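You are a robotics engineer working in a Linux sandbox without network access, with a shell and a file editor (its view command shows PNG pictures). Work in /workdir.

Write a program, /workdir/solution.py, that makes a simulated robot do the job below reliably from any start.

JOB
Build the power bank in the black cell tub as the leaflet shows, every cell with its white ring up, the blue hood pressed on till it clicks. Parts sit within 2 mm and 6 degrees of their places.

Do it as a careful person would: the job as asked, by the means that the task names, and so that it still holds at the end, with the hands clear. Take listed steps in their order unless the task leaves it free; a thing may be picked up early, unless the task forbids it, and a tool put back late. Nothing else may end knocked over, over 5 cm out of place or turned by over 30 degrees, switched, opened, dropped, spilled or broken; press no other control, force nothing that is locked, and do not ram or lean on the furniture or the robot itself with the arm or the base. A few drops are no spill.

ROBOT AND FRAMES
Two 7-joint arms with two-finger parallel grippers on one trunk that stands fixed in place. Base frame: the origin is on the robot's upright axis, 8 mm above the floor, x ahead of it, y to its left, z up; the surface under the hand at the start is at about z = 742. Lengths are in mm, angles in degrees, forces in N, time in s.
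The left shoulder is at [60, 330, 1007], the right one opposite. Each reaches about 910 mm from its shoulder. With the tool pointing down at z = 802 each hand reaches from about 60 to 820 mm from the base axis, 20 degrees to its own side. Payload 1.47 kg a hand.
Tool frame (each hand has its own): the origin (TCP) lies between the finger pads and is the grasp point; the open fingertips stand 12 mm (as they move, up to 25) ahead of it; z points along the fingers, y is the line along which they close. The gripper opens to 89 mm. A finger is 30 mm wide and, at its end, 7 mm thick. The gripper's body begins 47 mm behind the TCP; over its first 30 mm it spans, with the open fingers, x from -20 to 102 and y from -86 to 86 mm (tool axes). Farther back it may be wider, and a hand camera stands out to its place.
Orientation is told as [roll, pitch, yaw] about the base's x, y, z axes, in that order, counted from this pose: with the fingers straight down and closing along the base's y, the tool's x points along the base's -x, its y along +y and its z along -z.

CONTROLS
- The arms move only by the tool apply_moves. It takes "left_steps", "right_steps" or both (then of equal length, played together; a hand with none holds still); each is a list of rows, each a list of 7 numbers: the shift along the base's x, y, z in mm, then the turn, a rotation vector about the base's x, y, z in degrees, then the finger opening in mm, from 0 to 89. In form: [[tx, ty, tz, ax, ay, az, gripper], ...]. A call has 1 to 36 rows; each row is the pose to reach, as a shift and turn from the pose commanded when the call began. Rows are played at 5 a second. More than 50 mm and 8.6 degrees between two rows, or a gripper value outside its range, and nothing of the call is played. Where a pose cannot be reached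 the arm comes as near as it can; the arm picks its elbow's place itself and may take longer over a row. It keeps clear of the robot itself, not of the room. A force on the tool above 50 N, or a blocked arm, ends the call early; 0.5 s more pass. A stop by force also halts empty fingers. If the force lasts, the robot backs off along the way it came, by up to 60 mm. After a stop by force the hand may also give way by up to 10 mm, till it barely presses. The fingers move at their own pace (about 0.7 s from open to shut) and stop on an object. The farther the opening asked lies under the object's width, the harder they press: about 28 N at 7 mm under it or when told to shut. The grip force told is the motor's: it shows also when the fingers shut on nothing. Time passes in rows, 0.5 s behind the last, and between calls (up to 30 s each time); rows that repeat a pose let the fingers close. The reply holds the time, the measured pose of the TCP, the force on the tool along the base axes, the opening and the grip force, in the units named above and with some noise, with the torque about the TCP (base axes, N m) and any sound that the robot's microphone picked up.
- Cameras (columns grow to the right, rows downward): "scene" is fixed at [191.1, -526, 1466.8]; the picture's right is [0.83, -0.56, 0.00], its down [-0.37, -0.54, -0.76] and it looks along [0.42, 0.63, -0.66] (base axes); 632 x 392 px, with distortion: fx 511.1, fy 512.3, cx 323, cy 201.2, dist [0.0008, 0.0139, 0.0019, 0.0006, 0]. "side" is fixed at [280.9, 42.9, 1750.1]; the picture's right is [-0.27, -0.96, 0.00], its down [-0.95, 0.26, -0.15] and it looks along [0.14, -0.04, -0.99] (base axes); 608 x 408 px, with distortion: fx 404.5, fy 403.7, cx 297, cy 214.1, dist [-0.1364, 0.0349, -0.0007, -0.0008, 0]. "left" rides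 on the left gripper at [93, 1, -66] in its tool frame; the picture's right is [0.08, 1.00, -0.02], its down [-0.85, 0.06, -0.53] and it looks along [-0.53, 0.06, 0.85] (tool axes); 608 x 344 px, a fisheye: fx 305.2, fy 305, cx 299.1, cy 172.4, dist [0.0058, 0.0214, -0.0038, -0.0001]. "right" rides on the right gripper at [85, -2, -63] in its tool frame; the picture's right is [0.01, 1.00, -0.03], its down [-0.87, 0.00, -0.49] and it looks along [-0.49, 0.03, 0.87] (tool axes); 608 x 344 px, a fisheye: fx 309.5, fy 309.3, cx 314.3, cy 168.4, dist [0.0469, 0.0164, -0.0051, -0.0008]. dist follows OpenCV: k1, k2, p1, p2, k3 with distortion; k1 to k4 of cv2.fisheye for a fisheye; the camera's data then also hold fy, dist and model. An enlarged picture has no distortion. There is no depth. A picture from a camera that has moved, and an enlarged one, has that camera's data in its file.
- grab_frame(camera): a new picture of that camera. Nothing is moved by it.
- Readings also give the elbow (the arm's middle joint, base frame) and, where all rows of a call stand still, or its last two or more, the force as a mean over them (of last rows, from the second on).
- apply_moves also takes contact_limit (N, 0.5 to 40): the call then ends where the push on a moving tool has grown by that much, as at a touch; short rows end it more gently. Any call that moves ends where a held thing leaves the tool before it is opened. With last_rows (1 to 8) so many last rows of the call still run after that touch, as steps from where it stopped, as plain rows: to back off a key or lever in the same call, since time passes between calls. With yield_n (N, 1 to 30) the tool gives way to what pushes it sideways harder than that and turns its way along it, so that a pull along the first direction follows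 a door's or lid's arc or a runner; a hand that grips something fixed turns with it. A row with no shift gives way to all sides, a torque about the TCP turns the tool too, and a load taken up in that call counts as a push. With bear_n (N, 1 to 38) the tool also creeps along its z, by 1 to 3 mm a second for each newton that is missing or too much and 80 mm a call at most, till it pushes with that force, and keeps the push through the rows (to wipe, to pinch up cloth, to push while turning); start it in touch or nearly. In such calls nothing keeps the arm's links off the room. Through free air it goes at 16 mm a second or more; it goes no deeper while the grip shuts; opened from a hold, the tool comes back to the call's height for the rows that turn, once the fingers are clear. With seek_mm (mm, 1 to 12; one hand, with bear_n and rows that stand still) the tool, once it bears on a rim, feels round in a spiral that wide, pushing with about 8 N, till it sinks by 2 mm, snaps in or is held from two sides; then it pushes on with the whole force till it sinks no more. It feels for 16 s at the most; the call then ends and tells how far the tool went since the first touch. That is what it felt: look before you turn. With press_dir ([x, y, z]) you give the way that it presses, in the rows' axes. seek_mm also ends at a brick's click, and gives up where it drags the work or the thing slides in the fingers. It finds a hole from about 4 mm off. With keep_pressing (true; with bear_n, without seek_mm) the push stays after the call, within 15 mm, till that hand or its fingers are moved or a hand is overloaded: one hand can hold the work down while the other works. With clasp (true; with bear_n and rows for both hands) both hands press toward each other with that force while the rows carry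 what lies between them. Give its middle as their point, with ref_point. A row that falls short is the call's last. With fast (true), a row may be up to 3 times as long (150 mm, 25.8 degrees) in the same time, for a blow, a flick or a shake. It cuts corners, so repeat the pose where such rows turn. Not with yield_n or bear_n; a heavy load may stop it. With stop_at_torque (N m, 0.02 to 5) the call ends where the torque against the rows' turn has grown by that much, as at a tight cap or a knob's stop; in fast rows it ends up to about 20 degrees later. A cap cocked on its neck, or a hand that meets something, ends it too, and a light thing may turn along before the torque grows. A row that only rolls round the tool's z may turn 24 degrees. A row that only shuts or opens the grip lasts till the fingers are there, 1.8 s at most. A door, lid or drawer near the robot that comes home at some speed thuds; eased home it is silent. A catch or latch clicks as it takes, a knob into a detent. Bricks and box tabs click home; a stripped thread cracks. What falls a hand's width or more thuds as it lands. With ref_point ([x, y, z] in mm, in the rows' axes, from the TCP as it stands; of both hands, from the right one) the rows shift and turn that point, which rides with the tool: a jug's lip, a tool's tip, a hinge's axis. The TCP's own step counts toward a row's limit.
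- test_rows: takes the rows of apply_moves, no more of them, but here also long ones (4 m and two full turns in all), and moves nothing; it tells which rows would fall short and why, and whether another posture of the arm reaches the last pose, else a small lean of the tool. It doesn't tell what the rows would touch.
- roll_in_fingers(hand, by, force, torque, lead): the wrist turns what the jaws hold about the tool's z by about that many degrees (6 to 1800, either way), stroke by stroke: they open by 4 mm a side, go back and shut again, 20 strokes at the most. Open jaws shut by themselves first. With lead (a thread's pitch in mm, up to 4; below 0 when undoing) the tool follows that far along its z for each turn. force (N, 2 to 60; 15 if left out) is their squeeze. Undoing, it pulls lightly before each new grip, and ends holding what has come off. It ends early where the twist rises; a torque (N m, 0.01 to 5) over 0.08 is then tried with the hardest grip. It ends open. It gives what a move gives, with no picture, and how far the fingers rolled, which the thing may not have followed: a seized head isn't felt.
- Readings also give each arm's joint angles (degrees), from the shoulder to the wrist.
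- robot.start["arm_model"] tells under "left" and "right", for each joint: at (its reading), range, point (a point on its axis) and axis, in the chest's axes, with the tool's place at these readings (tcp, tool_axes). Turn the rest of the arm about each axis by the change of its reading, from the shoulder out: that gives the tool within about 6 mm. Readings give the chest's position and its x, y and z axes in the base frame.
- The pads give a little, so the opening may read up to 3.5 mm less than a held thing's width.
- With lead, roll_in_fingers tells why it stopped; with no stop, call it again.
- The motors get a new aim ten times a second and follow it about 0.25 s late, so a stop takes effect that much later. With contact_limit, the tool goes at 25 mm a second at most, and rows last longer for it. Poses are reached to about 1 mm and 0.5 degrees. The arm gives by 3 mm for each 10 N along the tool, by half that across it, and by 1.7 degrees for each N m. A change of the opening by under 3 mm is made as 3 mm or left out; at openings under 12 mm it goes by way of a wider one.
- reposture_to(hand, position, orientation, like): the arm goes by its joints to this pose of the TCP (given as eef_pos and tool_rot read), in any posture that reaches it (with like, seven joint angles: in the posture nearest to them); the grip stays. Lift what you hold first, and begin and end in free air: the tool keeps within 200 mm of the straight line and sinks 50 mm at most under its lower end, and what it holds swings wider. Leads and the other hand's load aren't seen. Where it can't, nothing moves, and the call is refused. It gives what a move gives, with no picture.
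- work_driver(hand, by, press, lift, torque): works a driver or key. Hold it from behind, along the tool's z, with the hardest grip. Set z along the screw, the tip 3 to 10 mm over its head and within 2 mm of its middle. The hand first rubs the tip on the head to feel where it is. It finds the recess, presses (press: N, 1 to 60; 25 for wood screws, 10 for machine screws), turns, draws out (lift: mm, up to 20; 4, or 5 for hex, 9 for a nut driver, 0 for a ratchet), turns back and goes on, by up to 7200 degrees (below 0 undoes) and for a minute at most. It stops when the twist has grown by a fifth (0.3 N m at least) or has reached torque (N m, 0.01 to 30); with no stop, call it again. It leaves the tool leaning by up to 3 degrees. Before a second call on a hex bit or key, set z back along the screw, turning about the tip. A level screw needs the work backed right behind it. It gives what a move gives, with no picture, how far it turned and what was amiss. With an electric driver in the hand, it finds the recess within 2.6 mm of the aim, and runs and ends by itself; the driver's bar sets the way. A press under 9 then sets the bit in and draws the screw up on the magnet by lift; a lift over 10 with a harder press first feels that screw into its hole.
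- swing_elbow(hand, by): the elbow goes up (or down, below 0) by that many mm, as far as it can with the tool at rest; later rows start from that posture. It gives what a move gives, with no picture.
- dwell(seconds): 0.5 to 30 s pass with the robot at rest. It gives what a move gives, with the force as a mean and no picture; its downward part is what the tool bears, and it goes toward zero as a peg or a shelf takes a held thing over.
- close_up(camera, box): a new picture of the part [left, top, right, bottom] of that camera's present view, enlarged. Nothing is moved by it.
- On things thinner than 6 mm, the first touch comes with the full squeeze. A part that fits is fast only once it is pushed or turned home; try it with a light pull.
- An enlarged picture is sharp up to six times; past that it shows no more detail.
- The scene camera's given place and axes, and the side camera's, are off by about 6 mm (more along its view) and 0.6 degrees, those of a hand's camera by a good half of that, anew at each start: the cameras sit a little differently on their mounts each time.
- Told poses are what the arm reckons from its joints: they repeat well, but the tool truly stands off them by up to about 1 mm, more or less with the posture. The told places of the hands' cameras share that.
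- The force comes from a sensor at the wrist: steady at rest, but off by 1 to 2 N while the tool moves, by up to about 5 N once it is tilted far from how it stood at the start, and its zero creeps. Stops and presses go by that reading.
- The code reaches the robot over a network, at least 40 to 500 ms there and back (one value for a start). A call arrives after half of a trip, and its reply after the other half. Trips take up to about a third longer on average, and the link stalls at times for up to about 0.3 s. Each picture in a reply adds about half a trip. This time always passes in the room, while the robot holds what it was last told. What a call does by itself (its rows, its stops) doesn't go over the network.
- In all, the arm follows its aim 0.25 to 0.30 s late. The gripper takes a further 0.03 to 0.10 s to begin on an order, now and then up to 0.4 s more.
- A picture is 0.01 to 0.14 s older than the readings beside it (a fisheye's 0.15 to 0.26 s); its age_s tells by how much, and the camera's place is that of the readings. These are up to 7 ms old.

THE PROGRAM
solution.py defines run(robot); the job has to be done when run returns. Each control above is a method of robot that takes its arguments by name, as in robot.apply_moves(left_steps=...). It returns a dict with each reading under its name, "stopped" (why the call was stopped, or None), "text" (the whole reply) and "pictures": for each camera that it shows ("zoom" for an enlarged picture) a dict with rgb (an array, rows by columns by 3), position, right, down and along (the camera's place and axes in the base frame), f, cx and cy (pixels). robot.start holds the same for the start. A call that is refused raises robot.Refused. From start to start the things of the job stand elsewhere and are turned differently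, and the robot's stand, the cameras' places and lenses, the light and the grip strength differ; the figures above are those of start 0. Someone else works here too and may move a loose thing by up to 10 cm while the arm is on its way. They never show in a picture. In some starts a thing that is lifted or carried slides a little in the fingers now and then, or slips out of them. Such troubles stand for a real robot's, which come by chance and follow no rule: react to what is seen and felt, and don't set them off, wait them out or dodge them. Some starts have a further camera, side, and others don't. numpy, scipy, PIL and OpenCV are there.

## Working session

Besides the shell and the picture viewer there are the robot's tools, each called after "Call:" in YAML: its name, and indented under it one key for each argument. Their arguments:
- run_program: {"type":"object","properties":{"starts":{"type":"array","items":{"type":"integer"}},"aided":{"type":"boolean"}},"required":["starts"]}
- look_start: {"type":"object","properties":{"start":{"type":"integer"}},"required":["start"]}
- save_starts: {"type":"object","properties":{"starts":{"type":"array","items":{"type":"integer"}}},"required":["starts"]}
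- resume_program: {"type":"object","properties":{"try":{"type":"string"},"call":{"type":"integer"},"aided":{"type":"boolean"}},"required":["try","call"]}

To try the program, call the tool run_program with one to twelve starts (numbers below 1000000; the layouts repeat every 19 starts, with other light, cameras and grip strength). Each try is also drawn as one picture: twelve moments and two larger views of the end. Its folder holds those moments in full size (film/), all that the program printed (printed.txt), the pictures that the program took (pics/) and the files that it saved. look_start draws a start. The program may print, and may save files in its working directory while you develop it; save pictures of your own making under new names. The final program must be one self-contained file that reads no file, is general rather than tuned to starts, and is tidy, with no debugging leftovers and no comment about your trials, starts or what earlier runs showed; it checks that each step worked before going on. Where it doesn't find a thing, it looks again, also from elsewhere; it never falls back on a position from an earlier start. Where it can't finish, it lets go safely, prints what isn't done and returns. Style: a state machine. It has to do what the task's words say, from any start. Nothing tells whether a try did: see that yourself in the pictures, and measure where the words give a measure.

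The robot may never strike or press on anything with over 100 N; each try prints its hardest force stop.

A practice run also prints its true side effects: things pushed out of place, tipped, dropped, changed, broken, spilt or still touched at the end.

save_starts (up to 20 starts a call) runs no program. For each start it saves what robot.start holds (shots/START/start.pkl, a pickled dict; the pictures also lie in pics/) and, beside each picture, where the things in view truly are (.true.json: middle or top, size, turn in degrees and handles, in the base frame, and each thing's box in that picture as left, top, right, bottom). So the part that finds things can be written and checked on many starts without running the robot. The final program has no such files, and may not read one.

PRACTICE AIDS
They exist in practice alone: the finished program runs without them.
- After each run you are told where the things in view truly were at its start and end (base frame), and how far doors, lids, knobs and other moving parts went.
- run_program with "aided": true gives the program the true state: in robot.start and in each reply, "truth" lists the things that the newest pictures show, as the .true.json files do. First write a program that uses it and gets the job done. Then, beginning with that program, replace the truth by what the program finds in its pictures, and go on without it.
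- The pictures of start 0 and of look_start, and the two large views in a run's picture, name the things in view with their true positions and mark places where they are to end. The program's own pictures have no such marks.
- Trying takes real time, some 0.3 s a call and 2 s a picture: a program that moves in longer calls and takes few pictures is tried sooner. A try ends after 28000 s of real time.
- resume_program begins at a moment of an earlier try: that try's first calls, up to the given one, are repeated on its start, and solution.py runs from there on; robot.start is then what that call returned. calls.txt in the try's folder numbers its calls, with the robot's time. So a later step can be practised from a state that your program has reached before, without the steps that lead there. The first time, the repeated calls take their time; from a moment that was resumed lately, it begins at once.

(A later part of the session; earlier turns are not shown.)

Call:
run_program:
  starts: [142,143,144,145,146,147,148,149,150,151,152,153]
  aided: false

```text
start 142: the program ran to its end; ended at 713 s after 480 calls; force stops 0; side effects: none; picture: runs/045_start142/film.png
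truly, at the start (base frame, mm): black cell tub middle [333.0, -244.0, 768.0], turned -135.0 degrees; green round cell middle [522.0, 32.0, 791.0], turned 163.0 degrees; green round cell middle [535.0, -11.0, 791.0], turned 63.0 degrees; green round cell middle [565.0, 46.0, 791.0], turned 173.0 degrees; green round cell middle [579.0, 3.0, 791.0], turned -139.0 degrees; green round cell middle [608.0, 60.0, 791.0], turned 18.0 degrees; green round cell middle [622.0, 17.0, 791.0], turned 172.0 degrees; white contact frame middle [452.0, -236.0, 765.0], turned -90.0 degrees; power board middle [504.0, -261.0, 774.0], turned -100.0 degrees; charge gauge middle [556.0, -247.0, 772.0], turned -100.0 degrees; orange push button middle [548.0, -295.0, 774.0], turned 47.0 degrees; blue hood middle [514.0, -101.0, 777.0], turned -139.0 degrees; grey board rest middle [499.0, -260.0, 761.0], turned -100.0 degrees; leaflet middle [784.0, -122.0, 884.0], turned -94.0 degrees; grey cell rack middle [572.0, 24.0, 764.0], turned -72.0 degrees
truly, at the end (base frame, mm): black cell tub middle [331.0, -242.0, 768.0], turned -136.0 degrees; green round cell middle [325.0, -235.0, 788.0], turned 125.0 degrees; green round cell middle [310.0, -249.0, 788.0], turned 55.0 degrees; green round cell middle [324.0, -263.0, 788.0], turned 122.0 degrees; green round cell middle [339.0, -222.0, 788.0], turned -153.0 degrees; green round cell middle [352.0, -236.0, 788.0], turned 9.0 degrees; green round cell middle [338.0, -249.0, 788.0], turned -168.0 degrees; white contact frame middle [332.0, -242.0, 818.0], turned -136.0 degrees; power board middle [331.0, -242.0, 826.0], turned 44.0 degrees; charge gauge middle [330.0, -254.0, 826.0], turned -137.0 degrees; orange push button middle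 [347.0, -236.0, 828.0], turned 180.0 degrees; blue hood middle [331.0, -242.0, 797.0], turned 44.0 degrees
The power bank is built.

start 143: the program ran to its end; ended at 930 s after 493 calls; force stops 0; side effects: none; picture: runs/045_start143/film.png
truly, at the start (base frame, mm): black cell tub middle [317.0, -236.0, 763.0], turned -29.0 degrees; green round cell middle [429.0, 87.0, 786.0], turned -90.0 degrees; green round cell middle [441.0, 42.0, 786.0], turned 76.0 degrees; green round cell middle [474.0, 98.0, 786.0], turned -56.0 degrees; green round cell middle [485.0, 54.0, 786.0], turned 171.0 degrees; green round cell middle [518.0, 110.0, 786.0], turned 122.0 degrees; green round cell middle [530.0, 66.0, 786.0], turned -154.0 degrees; white contact frame middle [307.0, -110.0, 760.0], turned 93.0 degrees; power board middle [372.0, -79.0, 768.0], turned 108.0 degrees; charge gauge middle [418.0, -40.0, 766.0], turned -72.0 degrees; orange push button middle [432.0, -86.0, 769.0], turned -46.0 degrees; blue hood middle [329.0, 91.0, 772.0], turned -36.0 degrees; grey cell rack middle [480.0, 76.0, 759.0], turned -75.0 degrees; leaflet middle [698.0, -9.0, 873.0], turned -93.0 degrees; grey board rest middle [366.0, -81.0, 756.0], turned -72.0 degrees
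truly, at the end (base frame, mm): black cell tub middle [316.0, -235.0, 763.0], turned -28.0 degrees; green round cell middle [294.0, -235.0, 783.0], turned -27.0 degrees; green round cell middle [329.0, -253.0, 783.0], turned 73.0 degrees; green round cell middle [321.0, -226.0, 783.0], turned 5.0 degrees; green round cell middle [311.0, -244.0, 783.0], turned 170.0 degrees; green round cell middle [304.0, -217.0, 783.0], turned -154.0 degrees; green round cell middle [338.0, -236.0, 783.0], turned -36.0 degrees; white contact frame middle [316.0, -235.0, 814.0], turned -28.0 degrees; power board middle [316.0, -235.0, 822.0], turned 152.0 degrees; charge gauge middle [329.0, -233.0, 822.0], turned 152.0 degrees; orange push button middle [306.0, -222.0, 824.0], turned -105.0 degrees; blue hood middle [316.0, -235.0, 792.0], turned 152.0 degrees
The power bank is built.

start 144: the program ran to its end; ended at 762 s after 516 calls; force stops 0; side effects: none; picture: runs/045_start144/film.png
truly, at the start (base frame, mm): black cell tub middle [555.0, -168.0, 773.0], turned 167.0 degrees; green round cell middle [340.0, 142.0, 795.0], turned 2.0 degrees; green round cell middle [331.0, 98.0, 795.0], turned 40.0 degrees; green round cell middle [367.0, 115.0, 795.0], turned -39.0 degrees; green round cell middle [375.0, 88.0, 795.0], turned -37.0 degrees; green round cell middle [428.0, 123.0, 795.0], turned -171.0 degrees; green round cell middle [419.0, 78.0, 795.0], turned -75.0 degrees; white contact frame middle [386.0, -41.0, 769.0], turned 54.0 degrees; power board middle [448.0, -51.0, 776.0], turned -113.0 degrees; charge gauge middle [505.0, -47.0, 775.0], turned -113.0 degrees; orange push button middle [484.0, -96.0, 777.0], turned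 119.0 degrees; blue hood middle [618.0, -38.0, 781.0], turned 179.0 degrees; grey cell rack middle [379.0, 110.0, 768.0], turned -102.0 degrees; grey board rest middle [442.0, -49.0, 765.0], turned -113.0 degrees; corroded keypad board middle [756.0, -614.0, 773.0], turned -59.0 degrees; grey parts rest middle [704.0, -646.0, 765.0], turned -59.0 degrees
truly, at the end (base frame, mm): black cell tub middle [557.0, -169.0, 772.0], turned 166.0 degrees; green round cell middle [540.0, -155.0, 792.0], turned 20.0 degrees; green round cell middle [560.0, -159.0, 792.0], turned 18.0 degrees; green round cell middle [578.0, -164.0, 792.0], turned 47.0 degrees; green round cell middle [555.0, -178.0, 792.0], turned -44.0 degrees; green round cell middle [536.0, -173.0, 792.0], turned -122.0 degrees; green round cell middle [574.0, -182.0, 792.0], turned -25.0 degrees; white contact frame middle [557.0, -169.0, 822.0], turned 166.0 degrees; power board middle [558.0, -169.0, 830.0], turned 166.0 degrees; charge gauge middle [569.0, -163.0, 830.0], turned -13.0 degrees; orange push button middle [545.0, -159.0, 832.0], turned -12.0 degrees; blue hood middle [557.0, -169.0, 801.0], turned 166.0 degrees
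Setback: the hood lies another way round
The power bank is built.

start 145: the program ran to its end; ended at 817 s after 524 calls; force stops 0; side effects: none; picture: runs/045_start145/film.png
truly, at the start (base frame, mm): black cell tub middle [533.0, 137.0, 757.0], turned -150.0 degrees; green round cell middle [359.0, 47.0, 779.0], turned 25.0 degrees; green round cell middle [380.0, 8.0, 779.0], turned -9.0 degrees; green round cell middle [398.0, 68.0, 779.0], turned 168.0 degrees; green round cell middle [419.0, 29.0, 779.0], turned 108.0 degrees; green round cell middle [436.0, 90.0, 779.0], turned 32.0 degrees; green round cell middle [458.0, 51.0, 779.0], turned -44.0 degrees; white contact frame middle [357.0, -101.0, 754.0], turned 74.0 degrees; power board middle [415.0, -127.0, 763.0], turned -113.0 degrees; charge gauge middle [469.0, -124.0, 761.0], turned -113.0 degrees; orange push button middle [450.0, -169.0, 763.0], turned -102.0 degrees; blue hood middle [663.0, 176.0, 766.0], turned 41.0 degrees; grey board rest middle [409.0, -125.0, 750.0], turned -113.0 degrees; grey cell rack middle [408.0, 49.0, 753.0], turned -61.0 degrees; leaflet middle [843.0, 17.0, 876.0], turned -94.0 degrees
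truly, at the end (base frame, mm): black cell tub middle [536.0, 135.0, 757.0], turned -150.0 degrees; green round cell middle [540.0, 127.0, 776.0], turned 21.0 degrees; green round cell middle [557.0, 137.0, 776.0], turned -4.0 degrees; green round cell middle [547.0, 153.0, 776.0], turned 135.0 degrees; green round cell middle [524.0, 118.0, 776.0], turned 18.0 degrees; green round cell middle [515.0, 134.0, 776.0], turned -3.0 degrees; green round cell middle [531.0, 143.0, 776.0], turned -140.0 degrees; white contact frame middle [536.0, 135.0, 806.0], turned 31.0 degrees; power board middle [536.0, 135.0, 814.0], turned 30.0 degrees; charge gauge middle [532.0, 123.0, 814.0], turned -150.0 degrees; orange push button middle [552.0, 137.0, 816.0], turned -103.0 degrees; blue hood middle [536.0, 135.0, 785.0], turned 30.0 degrees
The power bank is built.

start 146: the program ran to its end; ended at 1184 s after 688 calls; force stops 1, the hardest at 50 N; side effects: none; picture: runs/045_start146/film.png
truly, at the start (base frame, mm): black cell tub middle [375.0, 46.0, 774.0], turned 134.0 degrees; green round cell middle [458.0, 243.0, 796.0], turned -86.0 degrees; green round cell middle [455.0, 199.0, 796.0], turned 27.0 degrees; green round cell middle [503.0, 240.0, 796.0], turned 13.0 degrees; green round cell middle [499.0, 195.0, 796.0], turned 128.0 degrees; green round cell middle [548.0, 237.0, 796.0], turned 178.0 degrees; green round cell middle [544.0, 192.0, 796.0], turned 167.0 degrees; white contact frame middle [323.0, -160.0, 770.0], turned 122.0 degrees; power board middle [374.0, -110.0, 779.0], turned 73.0 degrees; charge gauge middle [398.0, -64.0, 777.0], turned -56.0 degrees; orange push button middle [426.0, -105.0, 779.0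], turned -8.0 degrees; blue hood middle [287.0, 155.0, 782.0], turned 71.0 degrees; grey board rest middle [361.0, -117.0, 767.0], turned -56.0 degrees; grey cell rack middle [501.0, 218.0, 769.0], turned -94.0 degrees; leaflet middle [747.0, 74.0, 900.0], turned -97.0 degrees
truly, at the end (base frame, mm): black cell tub middle [364.0, 63.0, 774.0], turned 137.0 degrees; green round cell middle [344.0, 69.0, 793.0], turned -34.0 degrees; green round cell middle [372.0, 42.0, 793.0], turned -9.0 degrees; green round cell middle [371.0, 70.0, 793.0], turned 57.0 degrees; green round cell middle [358.0, 56.0, 793.0], turned 170.0 degrees; green round cell middle [357.0, 83.0, 793.0], turned -142.0 degrees; green round cell middle [385.0, 56.0, 793.0], turned -56.0 degrees; white contact frame middle [364.0, 63.0, 823.0], turned -43.0 degrees; power board middle [364.0, 63.0, 831.0], turned 137.0 degrees; charge gauge middle [376.0, 63.0, 831.0], turned -43.0 degrees; orange push button middle [357.0, 78.0, 833.0], turned -83.0 degrees; blue hood middle [364.0, 63.0, 802.0], turned 137.0 degrees
Setback: stopped in row 2 (left hand): the force on the tool passed its limit at 50 N (the readings are from after the stop); the commanded pose is now the measured one
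Setback: the hood isn't where it was
Setback: the tub isn't where it was
Not done: hood - the tub wasn't found

start 147: the program ran to its end; ended at 781 s after 481 calls; force stops 0; side effects: none; picture: runs/045_start147/film.png
truly, at the start (base frame, mm): black cell tub middle [484.0, -5.0, 774.0], turned 17.0 degrees; green round cell middle [346.0, 128.0, 797.0], turned -152.0 degrees; green round cell middle [342.0, 81.0, 797.0], turned 153.0 degrees; green round cell middle [392.0, 125.0, 797.0], turned -157.0 degrees; green round cell middle [389.0, 78.0, 797.0], turned 119.0 degrees; green round cell middle [439.0, 121.0, 797.0], turned 161.0 degrees; green round cell middle [415.0, 60.0, 797.0], turned 1.0 degrees; white contact frame middle [411.0, -246.0, 770.0], turned -59.0 degrees; power board middle [458.0, -208.0, 778.0], turned 128.0 degrees; charge gauge middle [481.0, -155.0, 776.0], turned -43.0 degrees; orange push button middle [518.0, -190.0, 778.0], turned 15.0 degrees; blue hood middle [325.0, -39.0, 783.0], turned -18.0 degrees; grey board rest middle [459.0, -214.0, 766.0], turned -43.0 degrees; grey cell rack middle [391.0, 101.0, 769.0], turned -94.0 degrees; leaflet middle [739.0, -139.0, 889.0], turned -81.0 degrees
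truly, at the end (base frame, mm): black cell tub middle [487.0, -8.0, 774.0], turned 17.0 degrees; green round cell middle [509.0, -12.0, 794.0], turned 72.0 degrees; green round cell middle [490.0, -18.0, 794.0], turned -14.0 degrees; green round cell middle [471.0, -23.0, 794.0], turned 130.0 degrees; green round cell middle [484.0, 1.0, 794.0], turned -39.0 degrees; green round cell middle [503.0, 7.0, 794.0], turned 97.0 degrees; green round cell middle [465.0, -5.0, 794.0], turned -39.0 degrees; white contact frame middle [487.0, -8.0, 825.0], turned 17.0 degrees; power board middle [488.0, -8.0, 833.0], turned 17.0 degrees; charge gauge middle [480.0, -19.0, 833.0], turned 16.0 degrees; orange push button middle [504.0, -10.0, 835.0], turned 117.0 degrees; blue hood middle [487.0, -8.0, 803.0], turned 17.0 degrees
The power bank is built.

start 148: the program ran to its end; ended at 980 s after 527 calls; force stops 0; side effects: none; picture: runs/045_start148/film.png
truly, at the start (base frame, mm): black cell tub middle [402.0, 38.0, 773.0], turned 87.0 degrees; green round cell middle [493.0, 114.0, 796.0], turned 78.0 degrees; green round cell middle [493.0, 67.0, 796.0], turned 146.0 degrees; green round cell middle [540.0, 114.0, 796.0], turned 115.0 degrees; green round cell middle [539.0, 67.0, 796.0], turned 25.0 degrees; green round cell middle [586.0, 113.0, 796.0], turned 121.0 degrees; green round cell middle [586.0, 67.0, 796.0], turned -85.0 degrees; white contact frame middle [504.0, -75.0, 770.0], turned 109.0 degrees; power board middle [567.0, -70.0, 778.0], turned 110.0 degrees; charge gauge middle [606.0, -28.0, 776.0], turned -70.0 degrees; orange push button middle [625.0, -78.0, 779.0], turned -12.0 degrees; blue hood middle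 [505.0, -228.0, 782.0], turned -109.0 degrees; grey cell rack middle [540.0, 90.0, 769.0], turned -90.0 degrees; grey board rest middle [561.0, -72.0, 766.0], turned -70.0 degrees
truly, at the end (base frame, mm): black cell tub middle [404.0, 39.0, 773.0], turned 87.0 degrees; green round cell middle [394.0, 40.0, 793.0], turned 75.0 degrees; green round cell middle [393.0, 20.0, 793.0], turned 143.0 degrees; green round cell middle [413.0, 18.0, 793.0], turned 116.0 degrees; green round cell middle [396.0, 59.0, 793.0], turned 26.0 degrees; green round cell middle [415.0, 58.0, 793.0], turned 142.0 degrees; green round cell middle [415.0, 38.0, 793.0], turned -169.0 degrees; white contact frame middle [404.0, 39.0, 824.0], turned 87.0 degrees; power board middle [405.0, 39.0, 833.0], turned 87.0 degrees; charge gauge middle [413.0, 29.0, 833.0], turned -93.0 degrees; orange push button middle [412.0, 54.0, 835.0], turned 132.0 degrees; blue hood middle [404.0, 39.0, 803.0], turned 87.0 degrees
Setback: the hood lies another way round
The power bank is built.

start 149: the program ran to its end; ended at 902 s after 588 calls; force stops 0; side effects: none; picture: runs/045_start149/film.png
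truly, at the start (base frame, mm): black cell tub middle [546.0, -180.0, 772.0], turned 66.0 degrees; green round cell middle [352.0, 1.0, 794.0], turned 82.0 degrees; green round cell middle [367.0, -43.0, 794.0], turned -144.0 degrees; green round cell middle [396.0, 15.0, 794.0], turned 157.0 degrees; green round cell middle [411.0, -29.0, 794.0], turned -66.0 degrees; green round cell middle [416.0, 39.0, 794.0], turned 116.0 degrees; green round cell middle [455.0, -14.0, 794.0], turned 61.0 degrees; white contact frame middle [326.0, -285.0, 768.0], turned 86.0 degrees; power board middle [385.0, -289.0, 777.0], turned -94.0 degrees; charge gauge middle [439.0, -268.0, 775.0], turned -94.0 degrees; orange push button middle [435.0, -320.0, 777.0], turned -120.0 degrees; blue hood middle [570.0, -67.0, 781.0], turned -118.0 degrees; grey cell rack middle [404.0, -7.0, 767.0], turned -71.0 degrees; grey board rest middle [380.0, -289.0, 764.0], turned -94.0 degrees
truly, at the end (base frame, mm): black cell tub middle [549.0, -178.0, 771.0], turned 68.0 degrees; green round cell middle [566.0, -163.0, 791.0], turned 0.0 degrees; green round cell middle [548.0, -155.0, 791.0], turned 101.0 degrees; green round cell middle [551.0, -199.0, 791.0], turned 80.0 degrees; green round cell middle [540.0, -174.0, 791.0], turned -144.0 degrees; green round cell middle [558.0, -181.0, 791.0], turned 59.0 degrees; green round cell middle [533.0, -192.0, 791.0], turned 12.0 degrees; white contact frame middle [549.0, -177.0, 822.0], turned 68.0 degrees; power board middle [550.0, -178.0, 831.0], turned 68.0 degrees; charge gauge middle [554.0, -190.0, 830.0], turned -112.0 degrees; orange push button middle [562.0, -166.0, 833.0], turned -156.0 degrees; blue hood middle [549.0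, -178.0, 801.0], turned 68.0 degrees; grey board rest middle [380.0, -289.0, 764.0], turned -94.0 degrees
Setback: the cell slipped out of the fingers
Setback: the cell slipped out of the fingers
The power bank is built.

start 150: the program ran to its end; ended at 790 s after 534 calls; force stops 0; side effects: none; picture: runs/045_start150/film.png
truly, at the start (base frame, mm): black cell tub middle [577.0, -113.0, 765.0], turned 23.0 degrees; green round cell middle [489.0, 100.0, 787.0], turned -52.0 degrees; green round cell middle [487.0, 54.0, 787.0], turned 102.0 degrees; green round cell middle [536.0, 98.0, 787.0], turned -140.0 degrees; green round cell middle [534.0, 52.0, 787.0], turned -180.0 degrees; green round cell middle [582.0, 96.0, 787.0], turned -146.0 degrees; green round cell middle [580.0, 50.0, 787.0], turned 68.0 degrees; white contact frame middle [365.0, -149.0, 761.0], turned -79.0 degrees; power board middle [432.0, -137.0, 769.0], turned -80.0 degrees; charge gauge middle [479.0, -103.0, 767.0], turned -80.0 degrees; orange push button middle [488.0, -156.0, 770.0], turned 68.0 degrees; blue hood middle [659.0, 10.0, 774.0], turned -24.0 degrees; grey board rest middle [427.0, -138.0, 757.0], turned -80.0 degrees; grey cell rack middle [535.0, 75.0, 760.0], turned -92.0 degrees
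truly, at the end (base frame, mm): black cell tub middle [579.0, -112.0, 765.0], turned 23.0 degrees; green round cell middle [601.0, -113.0, 784.0], turned -178.0 degrees; green round cell middle [594.0, -95.0, 784.0], turned -56.0 degrees; green round cell middle [583.0, -121.0, 784.0], turned 148.0 degrees; green round cell middle [575.0, -103.0, 784.0], turned 114.0 degrees; green round cell middle [564.0, -128.0, 784.0], turned 147.0 degrees; green round cell middle [557.0, -111.0, 784.0], turned 2.0 degrees; white contact frame middle [579.0, -112.0, 815.0], turned -157.0 degrees; power board middle [579.0, -112.0, 824.0], turned 23.0 degrees; charge gauge middle [573.0, -123.0, 823.0], turned -157.0 degrees; orange push button middle [596.0, -112.0, 826.0], turned -178.0 degrees; blue hood middle [579.0, -112.0, 794.0], turned 23.0 degrees
Setback: the hood lies another way round
The power bank is built.

start 151: the program ran to its end; ended at 1143 s after 760 calls; force stops 0; side effects: none; picture: runs/045_start151/film.png
truly, at the start (base frame, mm): black cell tub middle [651.0, 132.0, 756.0], turned -61.0 degrees; green round cell middle [375.0, 93.0, 778.0], turned -105.0 degrees; green round cell middle [406.0, 60.0, 778.0], turned -55.0 degrees; green round cell middle [408.0, 123.0, 778.0], turned -106.0 degrees; green round cell middle [438.0, 91.0, 778.0], turned -62.0 degrees; green round cell middle [436.0, 130.0, 778.0], turned -134.0 degrees; green round cell middle [470.0, 121.0, 778.0], turned 179.0 degrees; white contact frame middle [401.0, -197.0, 753.0], turned -99.0 degrees; power board middle [455.0, -183.0, 761.0], turned 80.0 degrees; charge gauge middle [511.0, -140.0, 759.0], turned -81.0 degrees; orange push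 button middle [518.0, -187.0, 762.0], turned -105.0 degrees; blue hood middle [666.0, 13.0, 765.0], turned -115.0 degrees; grey board rest middle [455.0, -172.0, 749.0], turned -81.0 degrees; grey cell rack middle [423.0, 107.0, 751.0], turned -47.0 degrees; leaflet middle [835.0, -11.0, 870.0], turned -86.0 degrees
truly, at the end (base frame, mm): black cell tub middle [653.0, 131.0, 756.0], turned -61.0 degrees; green round cell middle [652.0, 152.0, 775.0], turned -51.0 degrees; green round cell middle [661.0, 136.0, 775.0], turned 44.0 degrees; green round cell middle [671.0, 119.0, 775.0], turned -108.0 degrees; green round cell middle [636.0, 143.0, 775.0], turned -5.0 degrees; green round cell middle [645.0, 126.0, 775.0], turned -93.0 degrees; green round cell middle [654.0, 110.0, 775.0], turned -50.0 degrees; white contact frame middle [654.0, 131.0, 805.0], turned -61.0 degrees; power board middle [653.0, 131.0, 813.0], turned 119.0 degrees; charge gauge middle [664.0, 127.0, 812.0], turned -61.0 degrees; orange push button middle [652.0, 147.0, 814.0], turned 168.0 degrees; blue hood middle [653.0, 131.0, 784.0], turned 119.0 degrees
Setback: the cell slipped out of the fingers
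Setback: the board slipped out of the fingers
Setback: the gauge slipped out of the fingers
Setback: the hood isn't where it was
The power bank is built.

start 152: the program ran to its end; ended at 711 s after 504 calls; force stops 0; side effects: none; picture: runs/045_start152/film.png
truly, at the start (base frame, mm): black cell tub middle [608.0, 87.0, 757.0], turned 49.0 degrees; green round cell middle [342.0, 144.0, 781.0], turned -13.0 degrees; green round cell middle [341.0, 95.0, 781.0], turned -177.0 degrees; green round cell middle [391.0, 143.0, 781.0], turned 111.0 degrees; green round cell middle [390.0, 94.0, 781.0], turned 145.0 degrees; green round cell middle [439.0, 142.0, 781.0], turned -88.0 degrees; green round cell middle [439.0, 93.0, 781.0], turned 118.0 degrees; white contact frame middle [344.0, -8.0, 753.0], turned 93.0 degrees; power board middle [416.0, -35.0, 761.0], turned -97.0 degrees; charge gauge middle [471.0, -18.0, 759.0], turned -97.0 degrees; orange push button middle [465.0, -67.0, 762.0], turned 152.0 degrees; blue hood middle [572.0, -183.0, 767.0], turned 43.0 degrees; grey board rest middle [410.0, -34.0, 749.0], turned -97.0 degrees; grey cell rack middle [390.0, 119.0, 752.0], turned -91.0 degrees; leaflet middle [800.0, -49.0, 885.0], turned -97.0 degrees
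truly, at the end (base frame, mm): black cell tub middle [610.0, 88.0, 757.0], turned 50.0 degrees; green round cell middle [631.0, 97.0, 778.0], turned -30.0 degrees; green round cell middle [617.0, 82.0, 778.0], turned -122.0 degrees; green round cell middle [604.0, 65.0, 778.0], turned 71.0 degrees; green round cell middle [615.0, 111.0, 778.0], turned 108.0 degrees; green round cell middle [602.0, 95.0, 778.0], turned -128.0 degrees; green round cell middle [588.0, 79.0, 778.0], turned 84.0 degrees; white contact frame middle [610.0, 87.0, 811.0], turned 50.0 degrees; power board middle [609.0, 87.0, 820.0], turned 50.0 degrees; charge gauge middle [609.0, 74.0, 819.0], turned -130.0 degrees; orange push button middle [625.0, 95.0, 822.0], turned 144.0 degrees; blue hood middle [610.0, 88.0, 788.0], turned 50.0 degrees
The power bank is built.

start 153: the program ran to its end; ended at 771 s after 486 calls; force stops 0; side effects: none; picture: runs/045_start153/film.png
truly, at the start (base frame, mm): black cell tub middle [416.0, -33.0, 758.0], turned 63.0 degrees; green round cell middle [380.0, 147.0, 781.0], turned 29.0 degrees; green round cell middle [383.0, 99.0, 781.0], turned 118.0 degrees; green round cell middle [427.0, 150.0, 781.0], turned -97.0 degrees; green round cell middle [430.0, 103.0, 781.0], turned 174.0 degrees; green round cell middle [474.0, 153.0, 781.0], turned 91.0 degrees; green round cell middle [477.0, 106.0, 781.0], turned -61.0 degrees; white contact frame middle [462.0, -110.0, 753.0], turned 70.0 degrees; power board middle [510.0, -149.0, 762.0], turned -115.0 degrees; charge gauge middle [565.0, -147.0, 760.0], turned -115.0 degrees; orange push button middle [542.0, -195.0, 762.0], turned -115.0 degrees; blue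 hood middle [662.0, 3.0, 767.0], turned -149.0 degrees; grey cell rack middle [428.0, 126.0, 753.0], turned -86.0 degrees; grey board rest middle [505.0, -147.0, 749.0], turned -115.0 degrees
truly, at the end (base frame, mm): black cell tub middle [416.0, -33.0, 758.0], turned 62.0 degrees; green round cell middle [425.0, -38.0, 778.0], turned 28.0 degrees; green round cell middle [407.0, -28.0, 778.0], turned -174.0 degrees; green round cell middle [416.0, -56.0, 778.0], turned -131.0 degrees; green round cell middle [398.0, -46.0, 778.0], turned 140.0 degrees; green round cell middle [435.0, -20.0, 778.0], turned 97.0 degrees; green round cell middle [417.0, -11.0, 778.0], turned 7.0 degrees; white contact frame middle [417.0, -34.0, 810.0], turned 62.0 degrees; power board middle [417.0, -34.0, 818.0], turned 62.0 degrees; charge gauge middle [419.0, -47.0, 818.0], turned -118.0 degrees; orange push button middle [430.0, -23.0, 820.0], turned 6.0 degrees; blue hood middle [416.0, -33.0, 788.0], turned 62.0 degrees
The power bank is built.
```

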